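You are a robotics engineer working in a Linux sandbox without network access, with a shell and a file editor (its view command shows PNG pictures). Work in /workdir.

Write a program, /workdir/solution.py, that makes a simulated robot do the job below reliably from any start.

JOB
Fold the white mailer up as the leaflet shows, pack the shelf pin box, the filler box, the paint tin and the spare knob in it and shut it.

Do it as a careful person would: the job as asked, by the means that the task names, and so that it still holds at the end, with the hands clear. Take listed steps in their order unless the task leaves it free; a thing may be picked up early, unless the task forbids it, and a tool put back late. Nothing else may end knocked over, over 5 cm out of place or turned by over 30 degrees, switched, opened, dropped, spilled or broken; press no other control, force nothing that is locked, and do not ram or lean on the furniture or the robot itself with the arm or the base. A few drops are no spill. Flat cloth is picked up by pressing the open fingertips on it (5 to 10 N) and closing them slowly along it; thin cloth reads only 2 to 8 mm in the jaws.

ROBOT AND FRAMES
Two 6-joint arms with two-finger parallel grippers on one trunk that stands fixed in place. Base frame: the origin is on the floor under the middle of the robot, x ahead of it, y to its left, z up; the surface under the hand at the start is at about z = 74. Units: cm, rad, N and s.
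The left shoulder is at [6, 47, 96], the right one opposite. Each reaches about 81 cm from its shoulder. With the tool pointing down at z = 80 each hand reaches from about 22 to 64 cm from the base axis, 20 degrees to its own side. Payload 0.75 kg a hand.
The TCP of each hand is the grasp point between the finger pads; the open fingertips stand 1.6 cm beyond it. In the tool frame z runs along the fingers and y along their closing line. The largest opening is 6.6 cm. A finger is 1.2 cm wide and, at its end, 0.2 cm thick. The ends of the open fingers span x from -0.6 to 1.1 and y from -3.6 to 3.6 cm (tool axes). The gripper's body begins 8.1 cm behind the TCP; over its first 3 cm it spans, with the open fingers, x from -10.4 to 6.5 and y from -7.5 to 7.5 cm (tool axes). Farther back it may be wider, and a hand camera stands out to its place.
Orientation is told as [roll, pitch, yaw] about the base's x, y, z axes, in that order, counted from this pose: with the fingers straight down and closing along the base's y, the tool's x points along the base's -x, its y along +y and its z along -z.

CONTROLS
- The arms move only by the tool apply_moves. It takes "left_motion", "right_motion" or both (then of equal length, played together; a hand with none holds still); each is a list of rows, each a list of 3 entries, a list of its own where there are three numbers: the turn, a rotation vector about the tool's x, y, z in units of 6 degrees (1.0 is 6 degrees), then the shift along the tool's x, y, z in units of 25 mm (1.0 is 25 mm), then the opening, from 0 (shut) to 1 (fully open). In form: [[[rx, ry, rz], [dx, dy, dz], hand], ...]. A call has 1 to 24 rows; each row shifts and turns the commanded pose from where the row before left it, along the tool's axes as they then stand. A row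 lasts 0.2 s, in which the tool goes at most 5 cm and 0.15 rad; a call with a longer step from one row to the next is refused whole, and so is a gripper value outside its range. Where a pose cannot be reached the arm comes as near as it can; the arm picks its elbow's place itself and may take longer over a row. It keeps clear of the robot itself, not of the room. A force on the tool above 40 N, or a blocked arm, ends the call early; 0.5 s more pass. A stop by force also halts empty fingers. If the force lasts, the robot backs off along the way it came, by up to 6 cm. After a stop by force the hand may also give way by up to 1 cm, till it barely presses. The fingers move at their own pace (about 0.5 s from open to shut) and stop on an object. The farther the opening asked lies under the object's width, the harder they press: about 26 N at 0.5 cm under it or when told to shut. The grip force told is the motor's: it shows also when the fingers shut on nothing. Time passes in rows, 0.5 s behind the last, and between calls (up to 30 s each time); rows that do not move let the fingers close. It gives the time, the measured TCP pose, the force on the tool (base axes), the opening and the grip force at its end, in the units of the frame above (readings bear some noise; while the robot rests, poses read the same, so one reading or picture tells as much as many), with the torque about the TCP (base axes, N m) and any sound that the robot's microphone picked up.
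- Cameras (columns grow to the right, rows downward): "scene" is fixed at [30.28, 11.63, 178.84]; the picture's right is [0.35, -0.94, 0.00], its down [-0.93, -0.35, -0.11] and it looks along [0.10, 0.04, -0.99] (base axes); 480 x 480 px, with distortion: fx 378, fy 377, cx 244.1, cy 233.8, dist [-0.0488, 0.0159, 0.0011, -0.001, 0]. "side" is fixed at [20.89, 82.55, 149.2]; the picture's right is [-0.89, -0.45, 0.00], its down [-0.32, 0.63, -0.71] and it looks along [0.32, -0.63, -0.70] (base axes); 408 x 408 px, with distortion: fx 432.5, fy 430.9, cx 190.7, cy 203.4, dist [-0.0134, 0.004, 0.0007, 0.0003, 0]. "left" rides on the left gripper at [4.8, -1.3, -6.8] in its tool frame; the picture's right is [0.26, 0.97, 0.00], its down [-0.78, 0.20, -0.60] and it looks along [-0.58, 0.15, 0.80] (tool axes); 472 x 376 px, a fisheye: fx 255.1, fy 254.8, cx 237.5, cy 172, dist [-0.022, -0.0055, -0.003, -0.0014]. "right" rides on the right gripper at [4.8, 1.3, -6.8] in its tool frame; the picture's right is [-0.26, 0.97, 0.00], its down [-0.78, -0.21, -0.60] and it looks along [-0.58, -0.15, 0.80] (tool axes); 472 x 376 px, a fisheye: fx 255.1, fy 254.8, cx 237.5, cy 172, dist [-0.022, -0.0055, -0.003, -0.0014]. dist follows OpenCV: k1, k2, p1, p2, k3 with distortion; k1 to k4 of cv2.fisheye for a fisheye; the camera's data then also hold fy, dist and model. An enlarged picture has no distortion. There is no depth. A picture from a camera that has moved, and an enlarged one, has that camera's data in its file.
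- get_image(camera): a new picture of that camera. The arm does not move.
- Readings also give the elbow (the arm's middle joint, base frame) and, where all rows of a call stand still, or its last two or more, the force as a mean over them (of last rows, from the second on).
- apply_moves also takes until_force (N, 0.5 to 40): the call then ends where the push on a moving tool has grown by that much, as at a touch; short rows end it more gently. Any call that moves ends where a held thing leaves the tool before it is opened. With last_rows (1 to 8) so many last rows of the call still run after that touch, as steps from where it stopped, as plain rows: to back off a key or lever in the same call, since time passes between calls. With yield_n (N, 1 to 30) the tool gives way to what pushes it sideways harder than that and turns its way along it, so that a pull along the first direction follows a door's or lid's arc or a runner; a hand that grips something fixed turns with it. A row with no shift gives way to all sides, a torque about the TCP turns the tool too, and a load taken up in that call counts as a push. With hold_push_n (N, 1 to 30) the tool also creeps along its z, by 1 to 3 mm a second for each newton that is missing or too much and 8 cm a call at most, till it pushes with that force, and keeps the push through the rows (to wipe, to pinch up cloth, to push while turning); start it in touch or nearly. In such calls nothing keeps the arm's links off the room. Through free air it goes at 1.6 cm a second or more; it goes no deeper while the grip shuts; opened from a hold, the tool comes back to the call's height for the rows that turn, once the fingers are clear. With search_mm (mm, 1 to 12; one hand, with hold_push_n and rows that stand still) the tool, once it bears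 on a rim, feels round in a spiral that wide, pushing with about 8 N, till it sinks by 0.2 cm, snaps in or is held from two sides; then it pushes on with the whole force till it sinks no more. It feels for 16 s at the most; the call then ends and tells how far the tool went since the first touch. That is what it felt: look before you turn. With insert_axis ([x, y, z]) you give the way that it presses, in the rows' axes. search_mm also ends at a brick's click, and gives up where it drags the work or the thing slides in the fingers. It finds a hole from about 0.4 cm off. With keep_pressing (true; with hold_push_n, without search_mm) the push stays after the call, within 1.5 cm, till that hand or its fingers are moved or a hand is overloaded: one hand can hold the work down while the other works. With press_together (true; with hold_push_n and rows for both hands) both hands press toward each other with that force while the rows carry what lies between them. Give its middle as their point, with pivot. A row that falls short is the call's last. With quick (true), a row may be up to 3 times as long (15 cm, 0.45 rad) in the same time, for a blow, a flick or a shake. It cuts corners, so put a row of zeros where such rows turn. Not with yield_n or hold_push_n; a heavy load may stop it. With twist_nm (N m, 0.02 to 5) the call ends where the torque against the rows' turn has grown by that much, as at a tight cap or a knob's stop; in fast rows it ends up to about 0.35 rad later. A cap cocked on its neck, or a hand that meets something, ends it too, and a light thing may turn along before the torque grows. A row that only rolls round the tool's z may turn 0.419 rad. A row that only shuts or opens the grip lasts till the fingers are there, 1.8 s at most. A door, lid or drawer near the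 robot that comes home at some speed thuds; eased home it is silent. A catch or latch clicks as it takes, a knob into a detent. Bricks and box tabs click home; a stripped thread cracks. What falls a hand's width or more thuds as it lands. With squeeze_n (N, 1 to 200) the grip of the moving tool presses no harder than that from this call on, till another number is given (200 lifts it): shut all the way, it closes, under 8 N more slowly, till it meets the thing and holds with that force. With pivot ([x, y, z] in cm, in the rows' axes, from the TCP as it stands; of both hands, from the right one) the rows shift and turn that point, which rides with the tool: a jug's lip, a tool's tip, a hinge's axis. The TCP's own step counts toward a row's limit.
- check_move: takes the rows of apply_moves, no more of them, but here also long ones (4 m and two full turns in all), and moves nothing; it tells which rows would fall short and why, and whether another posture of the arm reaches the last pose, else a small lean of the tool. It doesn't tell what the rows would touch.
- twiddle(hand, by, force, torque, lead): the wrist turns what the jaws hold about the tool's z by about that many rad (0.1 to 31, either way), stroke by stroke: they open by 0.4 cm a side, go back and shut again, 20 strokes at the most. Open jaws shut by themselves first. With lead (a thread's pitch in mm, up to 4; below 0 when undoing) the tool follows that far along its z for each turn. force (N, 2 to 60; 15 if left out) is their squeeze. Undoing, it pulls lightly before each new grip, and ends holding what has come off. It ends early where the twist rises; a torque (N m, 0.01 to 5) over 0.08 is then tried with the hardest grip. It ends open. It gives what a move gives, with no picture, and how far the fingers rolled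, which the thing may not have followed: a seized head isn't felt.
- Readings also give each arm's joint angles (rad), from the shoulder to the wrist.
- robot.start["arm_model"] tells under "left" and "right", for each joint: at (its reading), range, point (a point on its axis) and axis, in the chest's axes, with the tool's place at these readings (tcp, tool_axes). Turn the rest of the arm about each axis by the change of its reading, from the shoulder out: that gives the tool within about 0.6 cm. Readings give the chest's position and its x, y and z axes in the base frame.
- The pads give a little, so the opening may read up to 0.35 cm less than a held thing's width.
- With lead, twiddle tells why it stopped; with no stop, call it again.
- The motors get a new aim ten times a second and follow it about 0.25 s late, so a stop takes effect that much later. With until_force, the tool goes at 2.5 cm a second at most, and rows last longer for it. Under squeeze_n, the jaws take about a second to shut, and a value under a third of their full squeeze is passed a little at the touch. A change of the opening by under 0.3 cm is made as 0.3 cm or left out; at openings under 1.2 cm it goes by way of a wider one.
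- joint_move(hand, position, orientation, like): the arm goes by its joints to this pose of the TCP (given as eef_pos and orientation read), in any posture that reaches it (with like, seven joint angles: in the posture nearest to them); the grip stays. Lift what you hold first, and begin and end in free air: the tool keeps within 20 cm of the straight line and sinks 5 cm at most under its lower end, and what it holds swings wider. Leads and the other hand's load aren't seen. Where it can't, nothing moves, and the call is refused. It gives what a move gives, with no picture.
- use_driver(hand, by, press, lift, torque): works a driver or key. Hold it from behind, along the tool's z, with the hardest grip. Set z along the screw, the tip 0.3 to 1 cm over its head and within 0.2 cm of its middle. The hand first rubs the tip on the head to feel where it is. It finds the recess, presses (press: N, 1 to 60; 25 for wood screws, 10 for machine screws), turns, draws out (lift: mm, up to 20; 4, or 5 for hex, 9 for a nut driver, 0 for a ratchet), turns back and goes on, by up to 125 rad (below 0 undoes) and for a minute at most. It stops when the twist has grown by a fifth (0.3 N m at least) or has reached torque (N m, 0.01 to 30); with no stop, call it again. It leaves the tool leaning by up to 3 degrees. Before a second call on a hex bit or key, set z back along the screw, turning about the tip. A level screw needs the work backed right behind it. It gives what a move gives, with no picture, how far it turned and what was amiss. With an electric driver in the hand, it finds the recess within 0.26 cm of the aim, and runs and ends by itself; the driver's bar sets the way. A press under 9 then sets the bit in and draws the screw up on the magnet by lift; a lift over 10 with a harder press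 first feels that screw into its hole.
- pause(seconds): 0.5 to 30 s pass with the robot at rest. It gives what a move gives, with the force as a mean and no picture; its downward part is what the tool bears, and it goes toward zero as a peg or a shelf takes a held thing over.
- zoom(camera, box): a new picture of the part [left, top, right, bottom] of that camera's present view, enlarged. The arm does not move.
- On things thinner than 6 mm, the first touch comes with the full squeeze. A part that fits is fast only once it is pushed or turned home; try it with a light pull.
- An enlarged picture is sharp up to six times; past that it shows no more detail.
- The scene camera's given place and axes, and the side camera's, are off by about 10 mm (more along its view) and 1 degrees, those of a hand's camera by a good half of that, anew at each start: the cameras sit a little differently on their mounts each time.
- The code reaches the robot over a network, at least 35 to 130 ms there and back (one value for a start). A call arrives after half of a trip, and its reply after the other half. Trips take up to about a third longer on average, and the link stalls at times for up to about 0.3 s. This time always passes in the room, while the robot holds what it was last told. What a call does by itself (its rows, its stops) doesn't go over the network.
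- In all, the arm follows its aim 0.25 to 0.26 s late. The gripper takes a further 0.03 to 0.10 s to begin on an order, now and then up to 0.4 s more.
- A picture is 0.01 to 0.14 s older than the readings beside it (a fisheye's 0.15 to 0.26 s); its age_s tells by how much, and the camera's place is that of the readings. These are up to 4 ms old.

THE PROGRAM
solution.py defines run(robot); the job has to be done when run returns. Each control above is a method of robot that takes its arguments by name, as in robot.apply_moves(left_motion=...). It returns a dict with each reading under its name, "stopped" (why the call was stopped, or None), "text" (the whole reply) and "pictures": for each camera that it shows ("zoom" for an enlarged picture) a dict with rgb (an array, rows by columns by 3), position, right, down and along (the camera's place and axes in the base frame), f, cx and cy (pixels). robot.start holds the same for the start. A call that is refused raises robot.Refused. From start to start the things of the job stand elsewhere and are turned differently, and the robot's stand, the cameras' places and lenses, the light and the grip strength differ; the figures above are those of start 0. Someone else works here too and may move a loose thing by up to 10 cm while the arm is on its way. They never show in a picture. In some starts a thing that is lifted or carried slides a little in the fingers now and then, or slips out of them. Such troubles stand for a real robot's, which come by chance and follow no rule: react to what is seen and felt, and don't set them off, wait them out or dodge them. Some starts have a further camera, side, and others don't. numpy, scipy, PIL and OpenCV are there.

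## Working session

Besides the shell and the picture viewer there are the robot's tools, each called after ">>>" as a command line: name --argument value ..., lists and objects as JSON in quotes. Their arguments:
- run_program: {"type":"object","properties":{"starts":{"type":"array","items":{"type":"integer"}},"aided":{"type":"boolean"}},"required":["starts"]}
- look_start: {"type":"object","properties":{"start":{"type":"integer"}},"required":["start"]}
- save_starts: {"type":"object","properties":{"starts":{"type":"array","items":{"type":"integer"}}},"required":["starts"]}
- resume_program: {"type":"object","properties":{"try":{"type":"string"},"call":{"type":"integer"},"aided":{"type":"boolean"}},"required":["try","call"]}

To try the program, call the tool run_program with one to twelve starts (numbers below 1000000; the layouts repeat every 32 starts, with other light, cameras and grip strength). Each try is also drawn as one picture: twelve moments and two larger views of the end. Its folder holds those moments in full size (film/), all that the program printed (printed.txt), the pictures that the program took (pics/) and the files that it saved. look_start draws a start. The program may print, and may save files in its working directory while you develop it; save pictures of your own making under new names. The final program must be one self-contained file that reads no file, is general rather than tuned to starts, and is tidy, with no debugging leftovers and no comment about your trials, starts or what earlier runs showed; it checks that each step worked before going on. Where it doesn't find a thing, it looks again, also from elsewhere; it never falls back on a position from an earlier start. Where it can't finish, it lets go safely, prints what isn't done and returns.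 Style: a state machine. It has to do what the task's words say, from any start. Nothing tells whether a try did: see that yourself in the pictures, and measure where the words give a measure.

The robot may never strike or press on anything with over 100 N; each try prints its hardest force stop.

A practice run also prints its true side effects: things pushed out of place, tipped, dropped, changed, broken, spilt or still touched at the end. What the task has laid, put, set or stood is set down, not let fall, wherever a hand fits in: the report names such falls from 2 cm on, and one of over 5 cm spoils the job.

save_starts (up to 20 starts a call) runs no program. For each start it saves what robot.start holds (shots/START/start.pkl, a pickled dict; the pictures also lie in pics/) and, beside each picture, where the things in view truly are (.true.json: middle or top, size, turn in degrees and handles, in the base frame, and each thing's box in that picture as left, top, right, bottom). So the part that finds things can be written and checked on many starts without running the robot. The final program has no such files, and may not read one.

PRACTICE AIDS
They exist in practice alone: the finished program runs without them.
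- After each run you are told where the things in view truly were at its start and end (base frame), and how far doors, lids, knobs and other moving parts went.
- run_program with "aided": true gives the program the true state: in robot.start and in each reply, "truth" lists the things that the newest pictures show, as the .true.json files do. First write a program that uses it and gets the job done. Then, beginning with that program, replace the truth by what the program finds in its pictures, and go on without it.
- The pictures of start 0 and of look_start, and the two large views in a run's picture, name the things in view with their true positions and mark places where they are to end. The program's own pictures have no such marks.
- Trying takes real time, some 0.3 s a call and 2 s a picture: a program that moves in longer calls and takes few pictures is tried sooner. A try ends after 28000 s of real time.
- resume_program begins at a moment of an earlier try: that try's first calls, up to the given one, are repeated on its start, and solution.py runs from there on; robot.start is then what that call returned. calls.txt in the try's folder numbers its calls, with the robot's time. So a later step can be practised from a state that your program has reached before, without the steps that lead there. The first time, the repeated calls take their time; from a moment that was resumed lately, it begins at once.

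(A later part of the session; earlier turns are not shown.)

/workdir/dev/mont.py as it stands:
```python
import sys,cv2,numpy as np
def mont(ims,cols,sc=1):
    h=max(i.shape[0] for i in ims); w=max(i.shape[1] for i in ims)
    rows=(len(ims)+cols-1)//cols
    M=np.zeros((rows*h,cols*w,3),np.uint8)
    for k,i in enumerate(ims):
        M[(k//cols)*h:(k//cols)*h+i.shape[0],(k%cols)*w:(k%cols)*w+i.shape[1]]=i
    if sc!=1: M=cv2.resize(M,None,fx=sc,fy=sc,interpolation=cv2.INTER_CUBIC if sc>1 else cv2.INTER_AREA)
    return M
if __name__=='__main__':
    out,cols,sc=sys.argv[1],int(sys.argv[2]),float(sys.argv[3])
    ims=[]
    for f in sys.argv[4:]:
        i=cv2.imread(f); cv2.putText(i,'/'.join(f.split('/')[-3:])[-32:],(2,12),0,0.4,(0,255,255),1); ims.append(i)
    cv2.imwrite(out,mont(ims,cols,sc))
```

View /workdir/tmp/a.png

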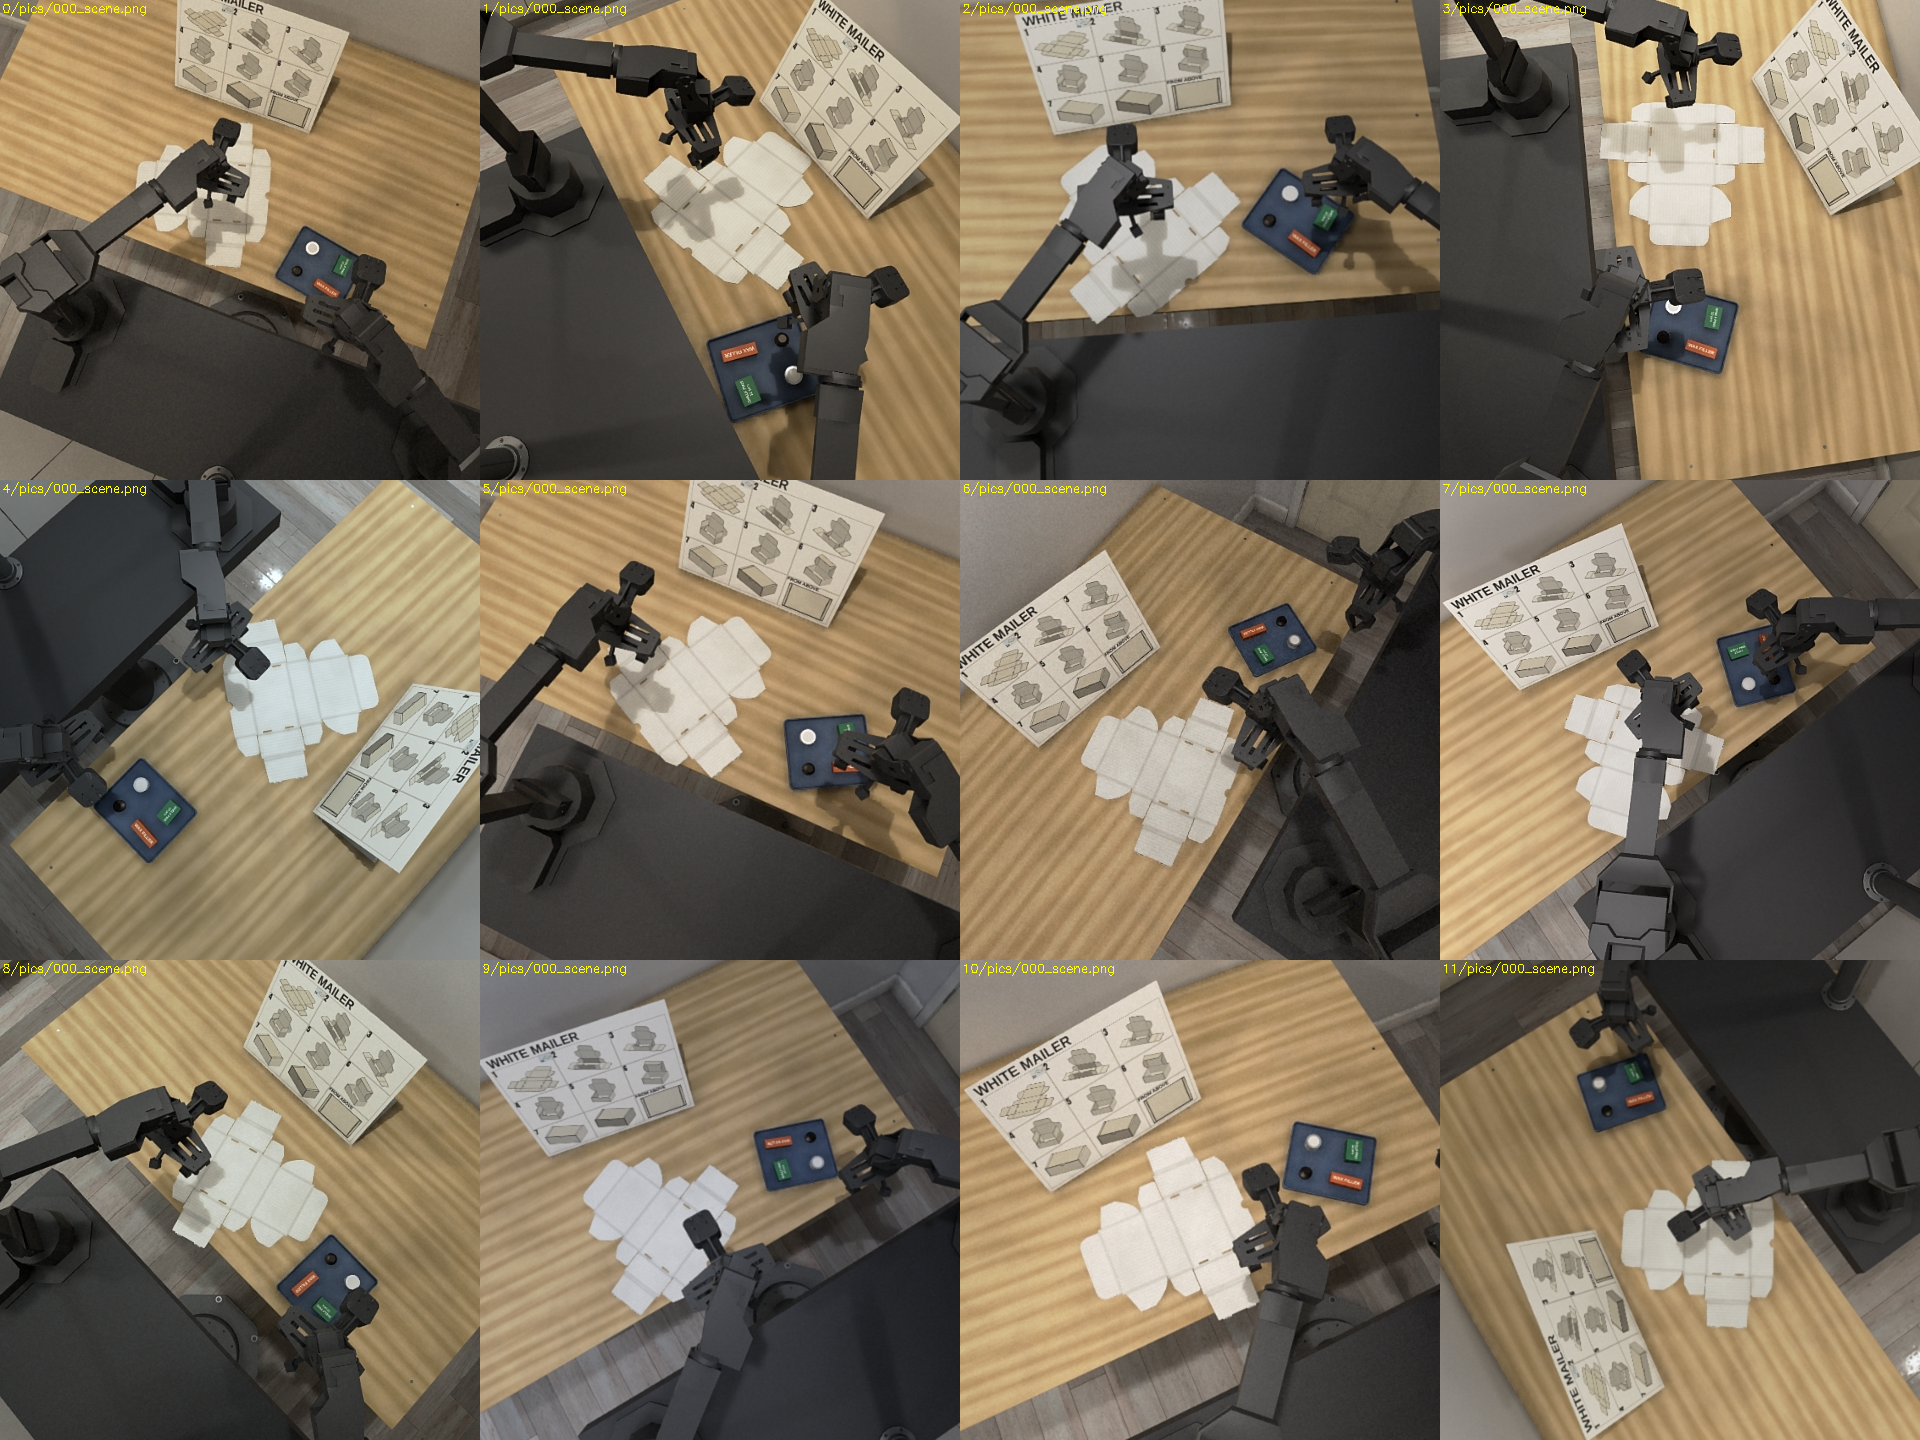

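View /workdir/tmp/b.png

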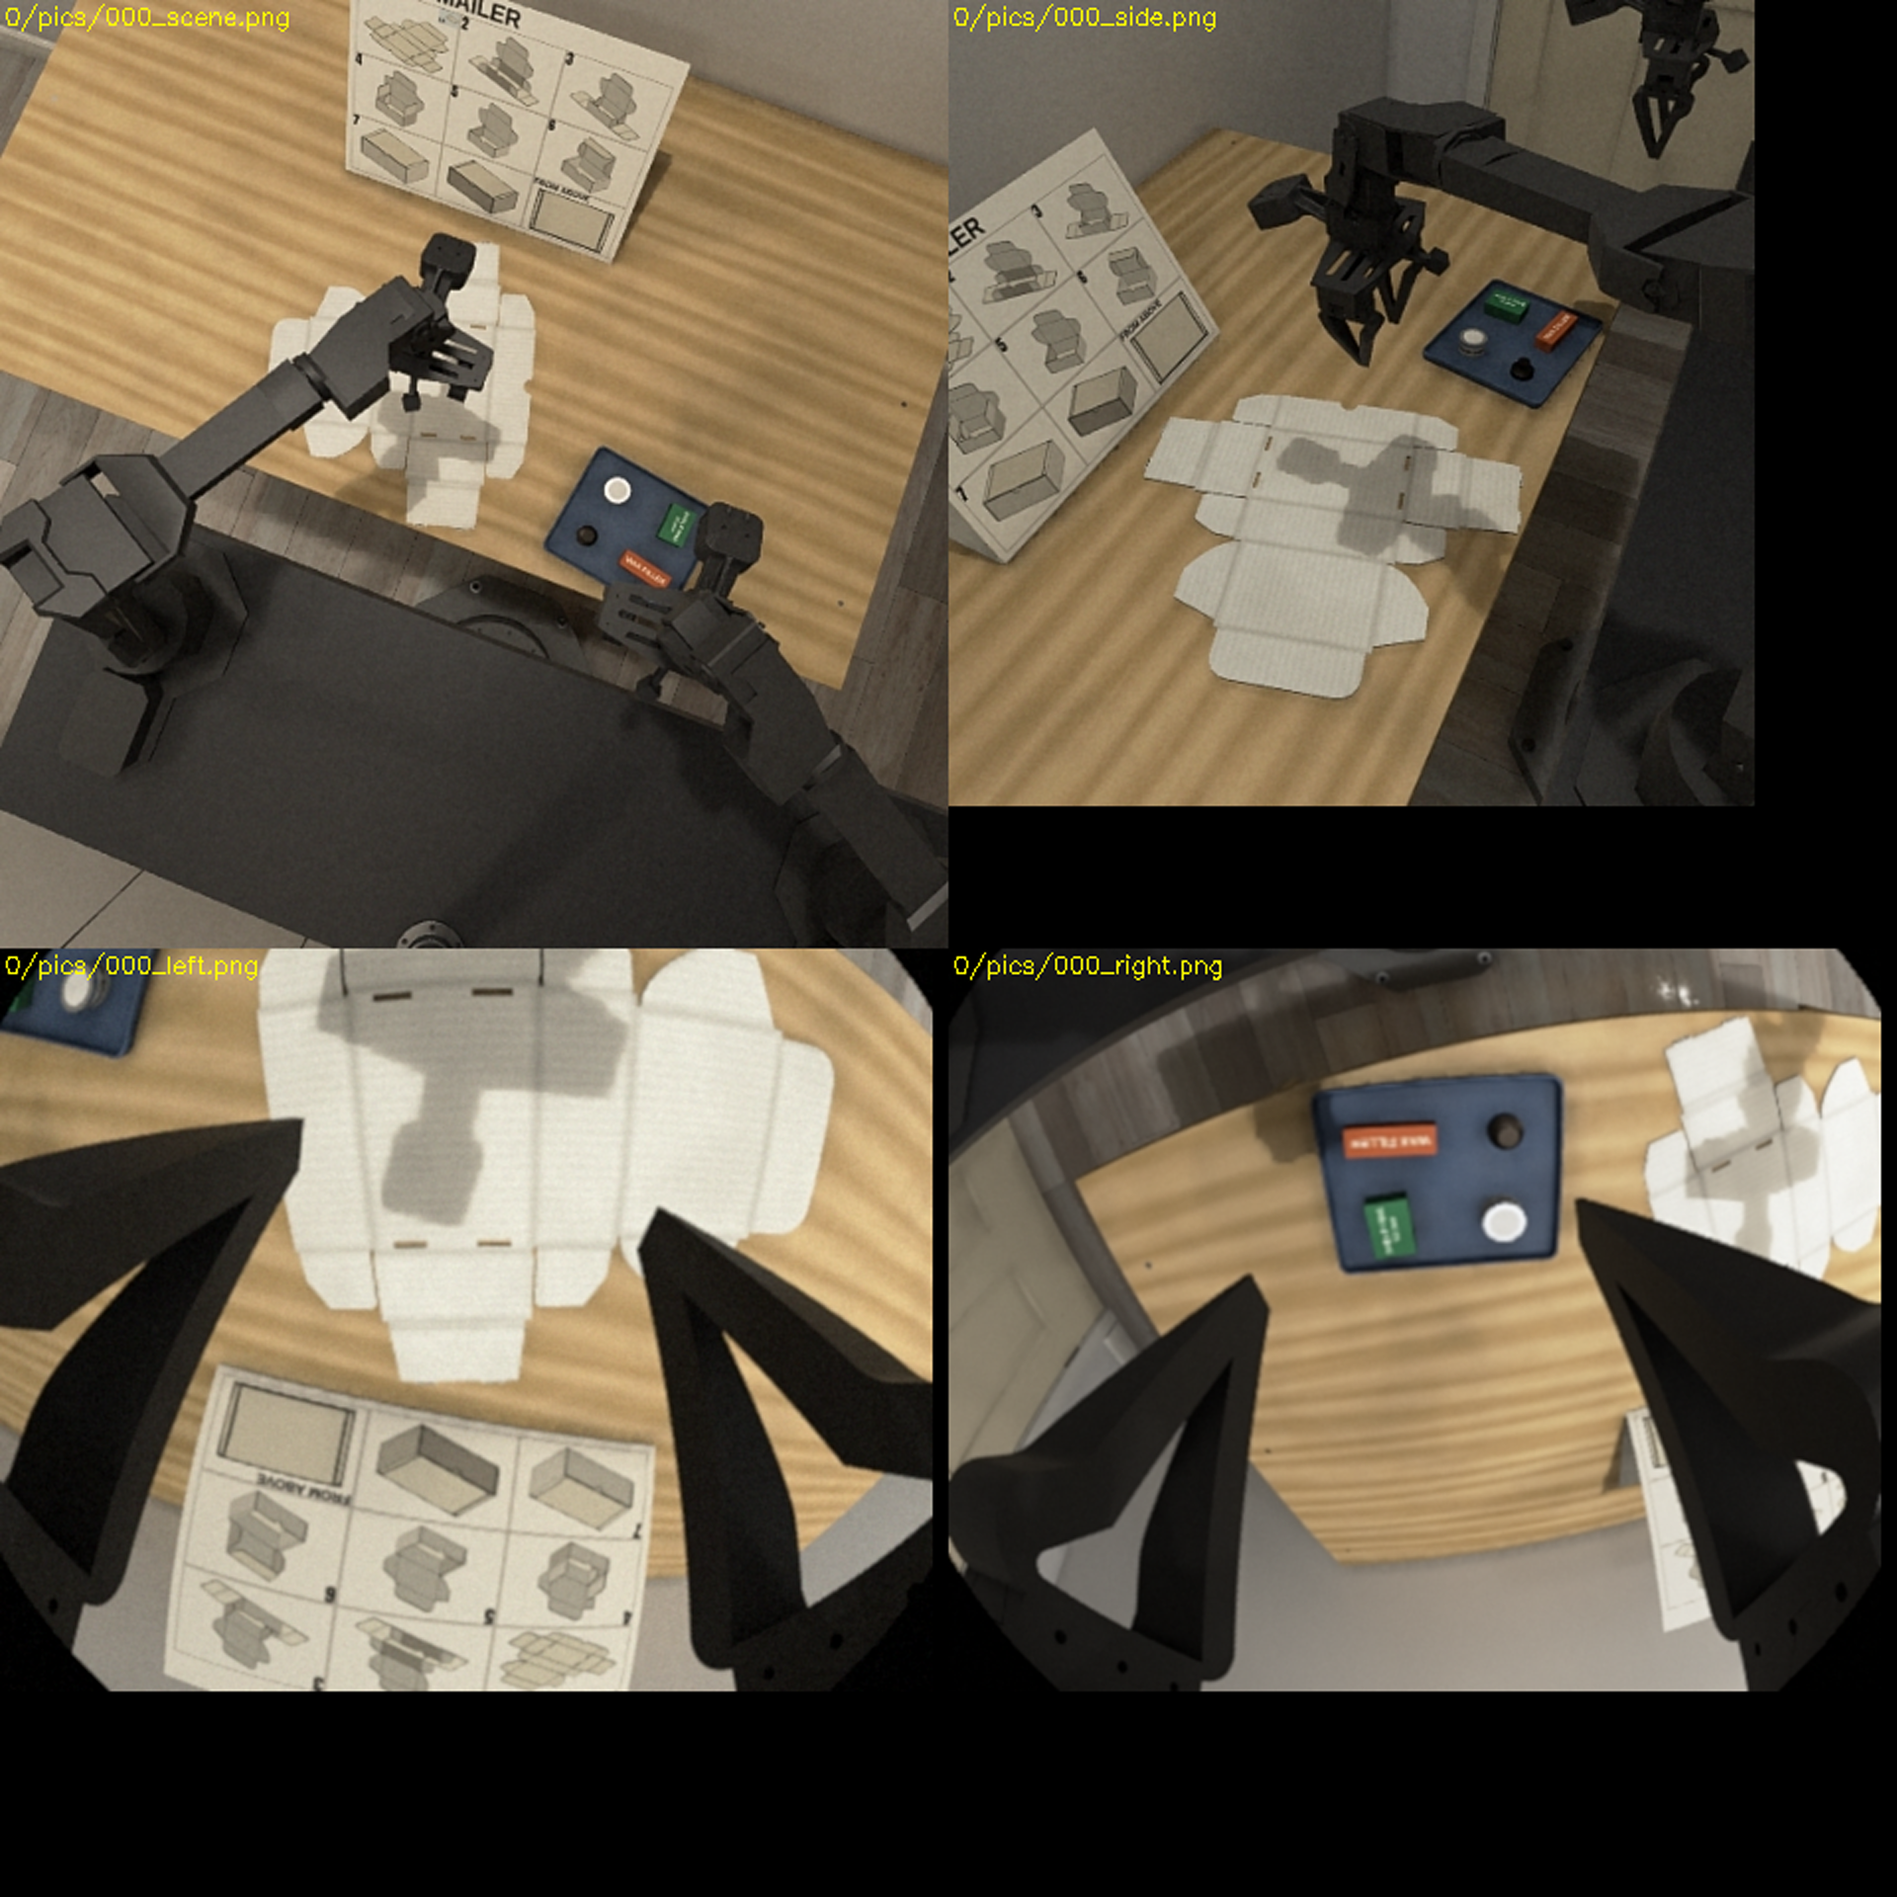

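```bash
cd /workdir; cat > solution.py <<'E'
import numpy as np, cv2
def save(n,r):
    cv2.imwrite(n+'.png', r['pictures']['zoom']['rgb'][...,::-1])
def run(robot):
    print([k for k in dir(robot) if not k.startswith('_')])
    for t in robot.start['truth']['things'] if isinstance(robot.start['truth'],dict) and 'things' in robot.start['truth'] else [robot.start['truth']]: print(t)
    r=robot.zoom(camera='scene',box=[400,170,480,250]); print({k:v for k,v in r['pictures']['zoom'].items() if k!='rgb'}, r['pictures']['zoom']['rgb'].shape)
    for i,b in enumerate([[0,20,130,150],[90,0,220,130],[20,90,150,220],[120,70,250,200],[0,0,250,250]]):
        r=robot.zoom(camera='scene',box=b); save('z%d'%i,r)
    r=robot.zoom(camera='scene',box=[105,165,335,395]); save('zb',r)
E
```

```text
(no output)
```

>>> run_program --starts '[10]' --aided true

```text
start 10: the program ran to its end; ended at 1 s after 7 calls; force stops 0; side effects: none; picture: runs/003_start10/film.png
truly, at the start (base frame, cm): white mailer middle [51.5, 25.9, 74.1], turned -1.0 degrees; shelf pin box middle [52.0, -13.5, 75.4], turned 147.0 degrees; white mailer inside top [51.5, 26.3, 74.3], turned -1.0 degrees; filler box middle [46.4, -8.3, 75.3], turned -130.0 degrees; paint tin middle [57.8, -5.9, 75.5], turned 143.0 degrees; spare knob middle [52.1, -1.0, 75.5], turned 143.0 degrees; white mailer left front ear middle [40.5, 17.9, 74.1], turned to -0.0 degrees (shut 90.0, open 0.0); white mailer left outer wall middle [39.8, 26.1, 74.1], turned to -0.0 degrees (shut 90.0, open 0.0); white mailer left wall top middle [36.6, 26.2, 74.1], turned to -0.0 degrees (shut 90.0, open 0.0); white mailer left inner wall middle [33.4, 26.2, 74.1], turned to -0.0 degrees (shut 90.0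, open 0.0); white mailer front wall middle [51.4, 17.7, 74.1], turned to 0.0 degrees (shut 90.0, open 0.0); white mailer left back ear middle [40.8, 34.3, 74.1], turned to 0.0 degrees (shut 90.0, open 0.0); white mailer back wall middle [51.7, 34.2, 74.1], turned to -0.0 degrees (shut 90.0, open 0.0); white mailer right front ear middle [62.3, 17.6, 74.1], turned to -0.0 degrees (shut 90.0, open 0.0); white mailer left lid wing middle [42.0, 42.6, 74.1], turned to 0.0 degrees (shut 90.0, open 0.0); white mailer right outer wall middle [63.3, 25.7, 74.1], turned to -0.0 degrees (shut 90.0, open 0.0)
truly, at the end (base frame, cm): white mailer middle [51.5, 25.9, 74.1], turned -1.0 degrees; shelf pin box middle [52.0, -13.5, 75.4], turned 147.0 degrees; white mailer inside top [51.5, 26.3, 74.3], turned -1.0 degrees; filler box middle [46.4, -8.3, 75.3], turned -130.0 degrees; paint tin middle [57.8, -5.9, 75.5], turned 143.0 degrees; spare knob middle [52.1, -1.0, 75.5], turned 143.0 degrees; white mailer left front ear middle [40.5, 17.9, 74.1], turned to -0.0 degrees (shut 90.0, open 0.0); white mailer left outer wall middle [39.8, 26.1, 74.1], turned to -0.0 degrees (shut 90.0, open 0.0); white mailer left wall top middle [36.6, 26.2, 74.1], turned to -0.0 degrees (shut 90.0, open 0.0); white mailer left inner wall middle [33.4, 26.2, 74.1], turned to -0.0 degrees (shut 90.0, open 0.0); white mailer front wall middle [51.4, 17.7, 74.1], turned to 0.0 degrees (shut 90.0, open 0.0); white mailer left back ear middle [40.8, 34.3, 74.1], turned to 0.0 degrees (shut 90.0, open 0.0); white mailer back wall middle [51.7, 34.2, 74.1], turned to -0.0 degrees (shut 90.0, open 0.0); white mailer right front ear middle [62.3, 17.6, 74.1], turned to -0.0 degrees (shut 90.0, open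 0.0); white mailer left lid wing middle [42.0, 42.6, 74.1], turned to 0.0 degrees (shut 90.0, open 0.0); white mailer right outer wall middle [63.3, 25.7, 74.1], turned to -0.0 degrees (shut 90.0, open 0.0)
truly, parts that move: white mailer left front ear turns from 90 (shut) to 0 (open) degrees: -0 at the start, -0 to -0 on the way, -0 at the end; white mailer left outer wall turns from 90 (shut) to 0 (open) degrees: -0 at the start, -0 to -0 on the way, -0 at the end; white mailer left wall top turns from 90 (shut) to 0 (open) degrees: -0 at the start, -0 to -0 on the way, -0 at the end; white mailer left inner wall turns from 90 (shut) to 0 (open) degrees: -0 at the start, -0 to -0 on the way, -0 at the end; white mailer front wall turns from 90 (shut) to 0 (open) degrees: 0 at the start, 0 to 0 on the way, 0 at the end; white mailer left back ear turns from 90 (shut) to 0 (open) degrees: 0 at the start, 0 to 0 on the way, 0 at the end; white mailer back wall turns from 90 (shut) to 0 (open) degrees: -0 at the start, -0 to -0 on the way, -0 at the end; white mailer right front ear turns from 90 (shut) to 0 (open) degrees: -0 at the start, -0 to -0 on the way, -0 at the end
me': 'paint tin', 'centre': [57.8, -5.9, 75.5], 'size': [3.5, 3.5, 2.2], 'yaw': 143.0, 'tilt': 0, 'foot_top_z': [74.4, 76.6]}, {'name': 'spare knob', 'centre': [52.1, -1.0, 75.5], 'size': [3.0, 3.0, 2.2], 'yaw': 143.0, 'tilt': 0, 'foot_top_z': [74.4, 76.6]}, {'name': 'white mailer left front ear', 'centre': [40.5, 17.9, 74.1], 'handles': [[38.7, 18.3, 74.1]], 'moves': 'turns', 'axis': [0.02, 1.0, 0.0], 'pivot': [42.9, 17.7, 74.1], 'now': -0.0, 'shut_open': [90.0, 0.0]}, {'name': 'white mailer left outer wall', 'centre': [39.8, 26.1, 74.1], 'moves': 'turns', 'axis': [0.02, 1.0, 0.0], 'pivot': [42.7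, 26.1, 74.1], 'now': -0.0, 'shut_open': [90.0, 0.0]}, {'name': 'white mailer left wall top', 'centre': [36.6, 26.2, 74.1], 'moves': 'turns', 'axis': [0.02, 1.0, 0.0], 'pivot': [36.9, 26.2, 74.1], 'now': -0.0, 'shut_open': [90.0, 0.0]}, {'name': 'white mailer left inner wall', 'centre': [33.4, 26.2, 74.1], 'handles': [[31.3, 26.2, 74.1]], 'moves': 'turns', 'axis': [0.02, 1.0, 0.0], 'pivot': [36.2, 26.2, 74.1], 'now': -0.0, 'shut_open': [90.0, 0.0]}, {'name': 'white mailer front wall', 'centre': [51.4, 17.7, 74.1], 'moves': 'turns', 'axis': [-1.0, 0.02, 0.0], 'pivot': [51.4, 20.5, 74.1], 'now': 0.0, 'shut_open': [90.0, 0.0]}, {'name': 'white mailer left back ear', 'centre': [40.8, 34.3, 74.1], 'handles': [[39.0, 33.9, 74.1]], 'moves': 'turns', 'axis': [0.02, 1.0, 0.0], 'pivot': [43.2, 34.4, 74.1], 'now': 0.0, 'shut_open': [90.0, 0.0]}, {'name': 'white mailer back wall', 'centre': [51.7, 34.2, 74.1], 'moves': 'turns', 'axis': [1.0, -0.02, 0.0], 'pivot': [51.6, 31.3, 74.1], 'now': -0.0, 'shut_open': [90.0, 0.0]}, {'name': 'white mailer right front ear', 'centre': [62.3, 17.6, 74.1], 'handles': [[64.1, 17.9, 74.1]], 'moves': 'turns', 'axis': [-0.02, -1.0, 0.0], 'pivot': [59.9, 17.4, 74.1], 'now': -0.0, 'shut_open': [90.0, 0.0]}, {'name': 'white mailer left lid wing', 'centre': [42.0, 42.6, 74.1], 'handles': [[40.0, 43.7, 74.1]], 'moves': 'turns', 'axis': [0.02, 1.0, 0.0], 'pivot': [44.1, 42.3, 74.1], 'now': 0.0, 'shut_open': [90.0, 0.0]}, {'name': 'white mailer right outer wall', 'centre': [63.3, 25.7, 74.1], 'moves': 'turns', 'axis': [-0.02, -1.0, 0.0], 'pivot': [60.4, 25.8, 74.1], 'now': -0.0, 'shut_open': [90.0, 0.0]}]
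{'position': array([ 32.47,  32.52, 174.93]), 'right': array([-0.43  , -0.9028,  0.    ]), 'down': array([-0.8715,  0.415 , -0.2612]), 'along': array([ 0.2359, -0.1123, -0.9653]), 'f': 2607.2, 'cx': -911.2, 'cy': 381.4, 'age_s': 0.059} (480, 480, 3)
```

```bash
cd /workdir; ls -R runs | head -50; head -c 600 runs/003_start10/printed.txt; cat runs/003_start10/calls.txt; python3 dev/mont.py tmp/a.png 2 1.8 runs/003_start10/z{0,1,2,3}.png
```

```text
runs:
003_start10

runs/003_start10:
calls.txt
film
film.png
pics
printed.txt
solution.py
z0.png
z1.png
z2.png
z3.png
z4.png
zb.png

runs/003_start10/film:
00_0s.png
01_0s.png
02_0s.png
03_0s.png
04_0s.png
05_0s.png
06_1s.png
07_1s.png
08_1s.png
09_1s.png
10_1s.png
11_1s.png

runs/003_start10/pics:
000_left.json
000_left.png
000_right.json
000_right.png
000_scene.json
000_scene.png
000_side.json
000_side.png
001_zoom.json
001_zoom.png
002_zoom.json
002_zoom.png
003_zoom.json
003_zoom.png
004_zoom.json
004_zoom.png
005_zoom.json
005_zoom.png
['Refused', 'start']
[{'name': 'white mailer', 'centre': [51.5, 25.9, 74.1], 'size': [17.6, 10.8, 0.3], 'yaw': -1.0, 'tilt': 0, 'foot_top_z': [74.0, 74.3]}, {'name': 'shelf pin box', 'centre': [52.0, -13.5, 75.4], 'size': [5.2, 3.6, 2.0], 'yaw': 147.0, 'tilt': 0, 'foot_top_z': [74.4, 76.4]}, {'name': 'white mailer inside', 'top': [51.5, 26.3, 74.3], 'size': [13.2, 8.1], 'yaw': -1.0}, {'name': 'filler box', 'centre': [46.4, -8.3, 75.3], 'size': [7.2, 2.4, 1.8], 'yaw': -130.0, 'tilt': 0, 'foot_top_z': [74.4, 76.2]}, {'name': 'paint tin', 'centre': [57.8, -5.9, 75.5], 'size': [3.5, 3.5, 2.2], 'ya1 0.1 s zoom
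2 0.1 s zoom
3 0.2 s zoom
4 0.3 s zoom
5 0.5 s zoom
6 0.5 s zoom
7 0.6 s zoom
```

View /workdir/tmp/a.png

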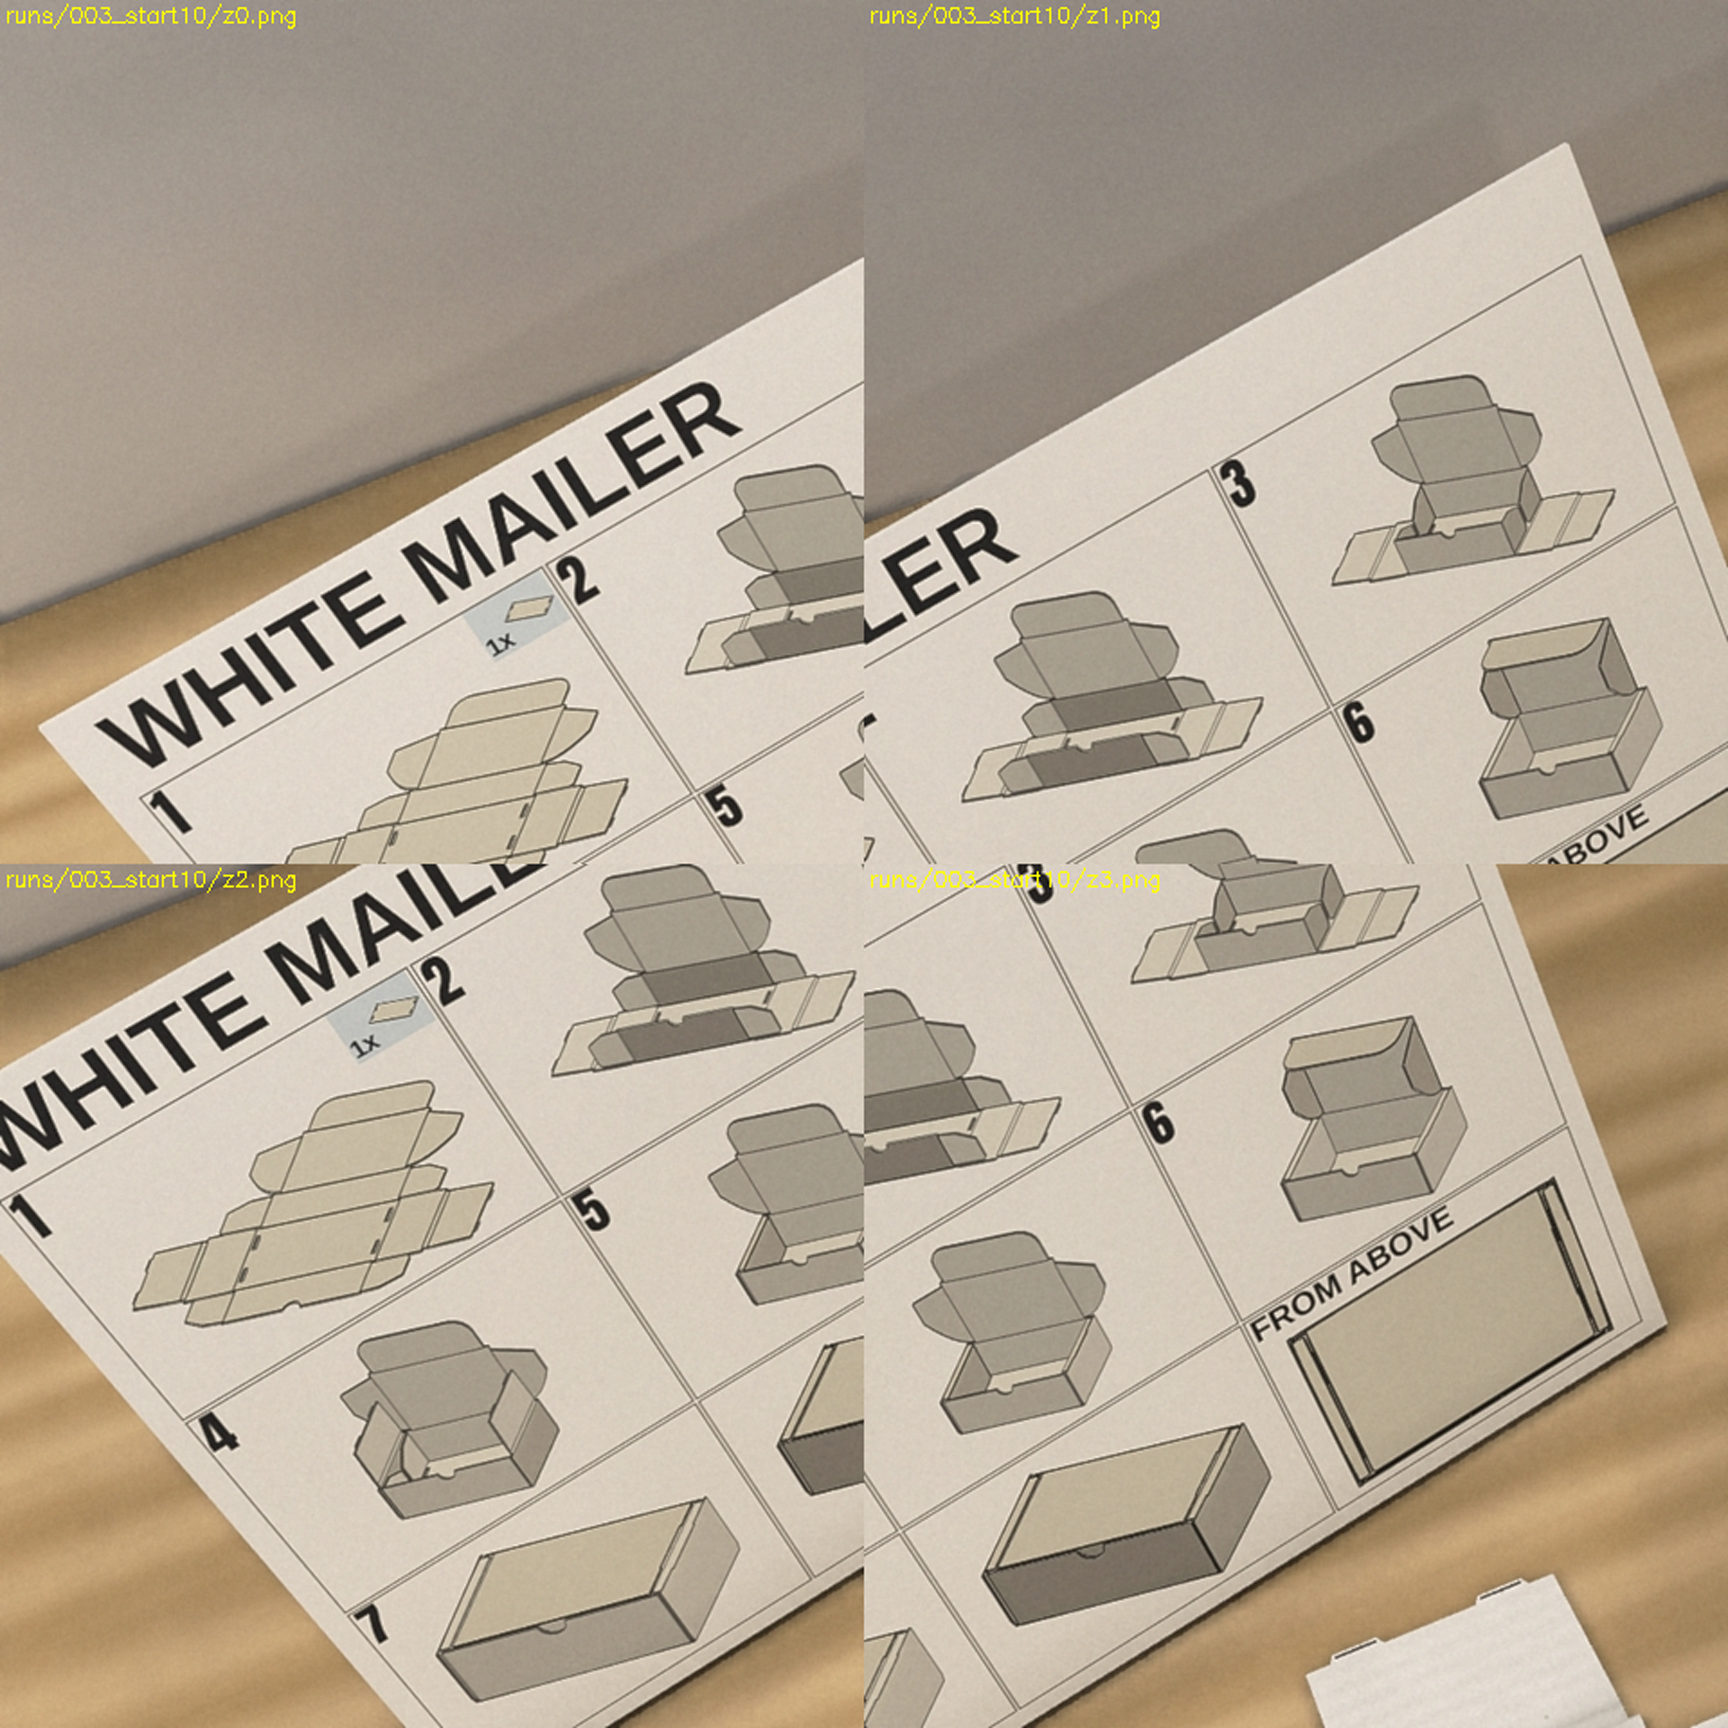

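```bash
cd /workdir; python3 dev/mont.py tmp/a.png 1 2 runs/003_start10/zb.png; python3 - <<'E'
import json,numpy as np,glob
from collections import defaultdict
D=defaultdict(list)
for s in range(32):
  for cam in ['scene','side','left','right']:
    t=json.load(open(f'/workdir/shots/{s}/pics/000_{cam}.true.json'))['things']
    m=[x for x in json.load(open(f'/workdir/shots/{s}/pics/000_scene.true.json'))['things'] if x['name']=='white mailer'][0]
    ax=[x for x in t if 'axis' in x]
    c=np.array(m['centre']); a=np.radians(m['yaw']); R=np.array([[np.cos(a),-np.sin(a),0],[np.sin(a),np.cos(a),0],[0,0,1]])
    for x in t:
        if 'mailer' in x['name'] and 'axis' in x:
            D[x['name']].append(np.r_[R.T@(x['centre']-c),R.T@(x['pivot']-c),R.T@x['axis'],R.T@(x['handles'][0]-c) if 'handles' in x else [0,0,0], x['shut_open']])
        elif 'axis' not in x and cam=='scene' and s<3: print(s,x)
np.set_printoptions(precision=2,suppress=True,linewidth=200)
for k,v in sorted(D.items()): print(k,len(v),np.mean(v,0), np.std(v,0).max().round(2))
names=set()
for f in glob.glob('/workdir/shots/*/pics/*.true.json'):
    for x in json.load(open(f))['things']: names.add(x['name'])
print(names)
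E
```

```text
0 {'name': 'white mailer', 'centre': [49.4, 24.3, 74.1], 'size': [17.6, 10.8, 0.3], 'yaw': 16.0, 'tilt': 0, 'foot_top_z': [74.0, 74.3], 'box': [208, 162, 251, 224]}
0 {'name': 'shelf pin box', 'centre': [41.0, -12.2, 75.4], 'size': [5.2, 3.6, 2.0], 'yaw': 175.0, 'tilt': 0, 'foot_top_z': [74.4, 76.4], 'box': [331, 254, 352, 277]}
0 {'name': 'white mailer inside', 'top': [49.3, 24.7, 74.3], 'size': [13.2, 8.1], 'yaw': 16.0}
0 {'name': 'filler box', 'centre': [33.5, -10.2, 75.3], 'size': [7.2, 2.4, 1.8], 'yaw': -102.0, 'tilt': 0, 'foot_top_z': [74.4, 76.2], 'box': [312, 278, 340, 297]}
0 {'name': 'paint tin', 'centre': [42.5, -2.8, 75.5], 'size': [3.5, 3.5, 2.2], 'yaw': 171.0, 'tilt': 0, 'foot_top_z': [74.4, 76.6], 'box': [305, 241, 319, 255]}
0 {'name': 'spare knob', 'centre': [35.2, -1.1, 75.5], 'size': [3.0, 3.0, 2.2], 'yaw': 171.0, 'tilt': 0, 'foot_top_z': [74.4, 76.6], 'box': [292, 266, 303, 277]}
1 {'name': 'white mailer', 'centre': [36.7, 27.5, 74.1], 'size': [17.6, 10.8, 0.3], 'yaw': -70.0, 'tilt': 0, 'foot_top_z': [74.0, 74.3], 'box': [196, 181, 284, 258]}
1 {'name': 'shelf pin box', 'centre': [23.4, -9.1, 75.4], 'size': [5.2, 3.6, 2.0], 'yaw': 84.0, 'tilt': 0, 'foot_top_z': [74.4, 76.4], 'box': [254, 375, 281, 408]}
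1 {'name': 'white mailer inside', 'top': [37.0, 27.6, 74.3], 'size': [13.2, 8.1], 'yaw': -70.0}
1 {'name': 'filler box', 'centre': [25.6, -1.7, 75.3], 'size': [7.2, 2.4, 1.8], 'yaw': 167.0, 'tilt': 0, 'foot_top_z': [74.4, 76.2], 'box': [241, 342, 278, 363]}
1 {'name': 'paint tin', 'centre': [32.9, -10.9, 75.5], 'size': [3.5, 3.5, 2.2], 'yaw': 80.0, 'tilt': 0, 'foot_top_z': [74.4, 76.6], 'box': [304, 366, 323, 385]}
1 {'name': 'spare knob', 'centre': [34.6, -3.6, 75.5], 'size': [3.0, 3.0, 2.2], 'yaw': 80.0, 'tilt': 0, 'foot_top_z': [74.4, 76.6], 'box': [294, 332, 309, 347]}
1 {'name': 'shallow blue tray', 'centre': [28.8, -6.4, 74.7], 'size': [17.0, 20.0, 1.4], 'yaw': 80.0, 'tilt': 0, 'foot_top_z': [74.0, 75.4], 'box': [226, 312, 341, 423]}
2 {'name': 'white mailer', 'centre': [37.4, 20.1, 74.1], 'size': [17.6, 10.8, 0.3], 'yaw': -53.0, 'tilt': 0, 'foot_top_z': [74.0, 74.3], 'box': [151, 207, 242, 290]}
2 {'name': 'shelf pin box', 'centre': [40.5, -18.0, 75.4], 'size': [5.2, 3.6, 2.0], 'yaw': 145.0, 'tilt': 0, 'foot_top_z': [74.4, 76.4], 'box': [352, 204, 378, 233]}
2 {'name': 'white mailer inside', 'top': [37.7, 20.3, 74.3], 'size': [13.2, 8.1], 'yaw': -53.0}
2 {'name': 'filler box', 'centre': [35.1, -12.5, 75.3], 'size': [7.2, 2.4, 1.8], 'yaw': -132.0, 'tilt': 0, 'foot_top_z': [74.4, 76.2], 'box': [327, 230, 360, 259]}
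2 {'name': 'paint tin', 'centre': [46.6, -10.5, 75.5], 'size': [3.5, 3.5, 2.2], 'yaw': 141.0, 'tilt': 0, 'foot_top_z': [74.4, 76.6], 'box': [321, 186, 338, 204]}
2 {'name': 'spare knob', 'centre': [41.1, -5.5, 75.5], 'size': [3.0, 3.0, 2.2], 'yaw': 141.0, 'tilt': 0, 'foot_top_z': [74.4, 76.6], 'box': [302, 214, 316, 228]}
2 {'name': 'shallow blue tray', 'centre': [40.7, -11.9, 74.7], 'size': [17.0, 20.0, 1.4], 'yaw': 141.0, 'tilt': 0, 'foot_top_z': [74.0, 75.4], 'box': [281, 168, 394, 275]}
white mailer back wall 128 [ 0.01  8.31  0.    0.    5.39  0.    1.    0.    0.    0.    0.    0.   90.    0.  ] 0.06
white mailer front wall 128 [ 0.   -8.28  0.    0.01 -5.4   0.   -1.   -0.    0.    0.    0.    0.   90.    0.  ] 0.06
white mailer left back ear 52 [-10.88   8.15   0.    -8.5    8.36   0.    -0.     1.     0.   -12.69   7.76   0.    90.     0.  ] 0.08
white mailer left front ear 100 [-10.87  -8.17   0.    -8.48  -8.37   0.     0.     1.     0.   -12.69  -7.78   0.    90.     0.  ] 0.08
white mailer left inner wall 40 [-18.17  -0.03   0.   -15.31  -0.02   0.    -0.     1.     0.   -20.23  -0.03   0.    90.     0.  ] 0.09
white mailer left lid wing 24 [ -9.83  16.49   0.    -7.75  16.25   0.    -0.     1.     0.   -11.85  17.57   0.    90.     0.  ] 0.06
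white mailer left outer wall 104 [-11.75  -0.     0.    -8.83  -0.01   0.    -0.     1.     0.     0.     0.     0.    90.     0.  ] 0.06
white mailer left wall top 60 [-14.99  -0.01   0.   -14.64  -0.01   0.     0.     1.     0.     0.     0.     0.    90.     0.  ] 0.07
white mailer lid 36 [-0.02 16.43  0.   -0.02 11.19  0.    1.    0.    0.    0.    0.    0.   90.    0.  ] 0.07
white mailer right back ear 76 [10.85  8.15  0.    8.49  8.37  0.    0.   -1.    0.   12.7   7.77  0.   90.    0.  ] 0.07
white mailer right front ear 108 [10.86 -8.16  0.    8.49 -8.38  0.   -0.   -1.    0.   12.69 -7.78  0.   90.    0.  ] 0.07
white mailer right inner wall 76 [18.16 -0.01  0.   15.32 -0.01  0.   -0.   -1.    0.   20.24 -0.02  0.   90.    0.  ] 0.12
white mailer right lid wing 32 [ 9.85 16.48  0.    7.72 16.27  0.    0.   -1.    0.   11.79 17.6   0.   90.    0.  ] 0.1
white mailer right outer wall 116 [11.75  0.    0.    8.84 -0.01  0.   -0.   -1.    0.    0.    0.    0.   90.    0.  ] 0.07
white mailer right wall top 88 [14.99 -0.02  0.   14.63 -0.03  0.   -0.   -1.    0.    0.    0.    0.   90.    0.  ] 0.09
white mailer tuck flap 4 [-0.05 24.2   0.   -0.05 21.7   0.    1.   -0.    0.   -0.08 25.98  0.   90.    0.  ] 0.0
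{'white mailer tuck flap', 'white mailer left inner wall', 'white mailer right lid wing', 'shelf pin box', 'white mailer left outer wall', 'white mailer back wall', 'spare knob', 'white mailer front wall', 'white mailer left front ear', 'white mailer left lid wing', 'white mailer right inner wall', 'shallow blue tray', 'white mailer right outer wall', 'paint tin', 'white mailer inside', 'filler box', 'white mailer left back ear', 'white mailer right wall top', 'white mailer left wall top', 'white mailer', 'white mailer right front ear', 'white mailer lid', 'white mailer right back ear'}
```

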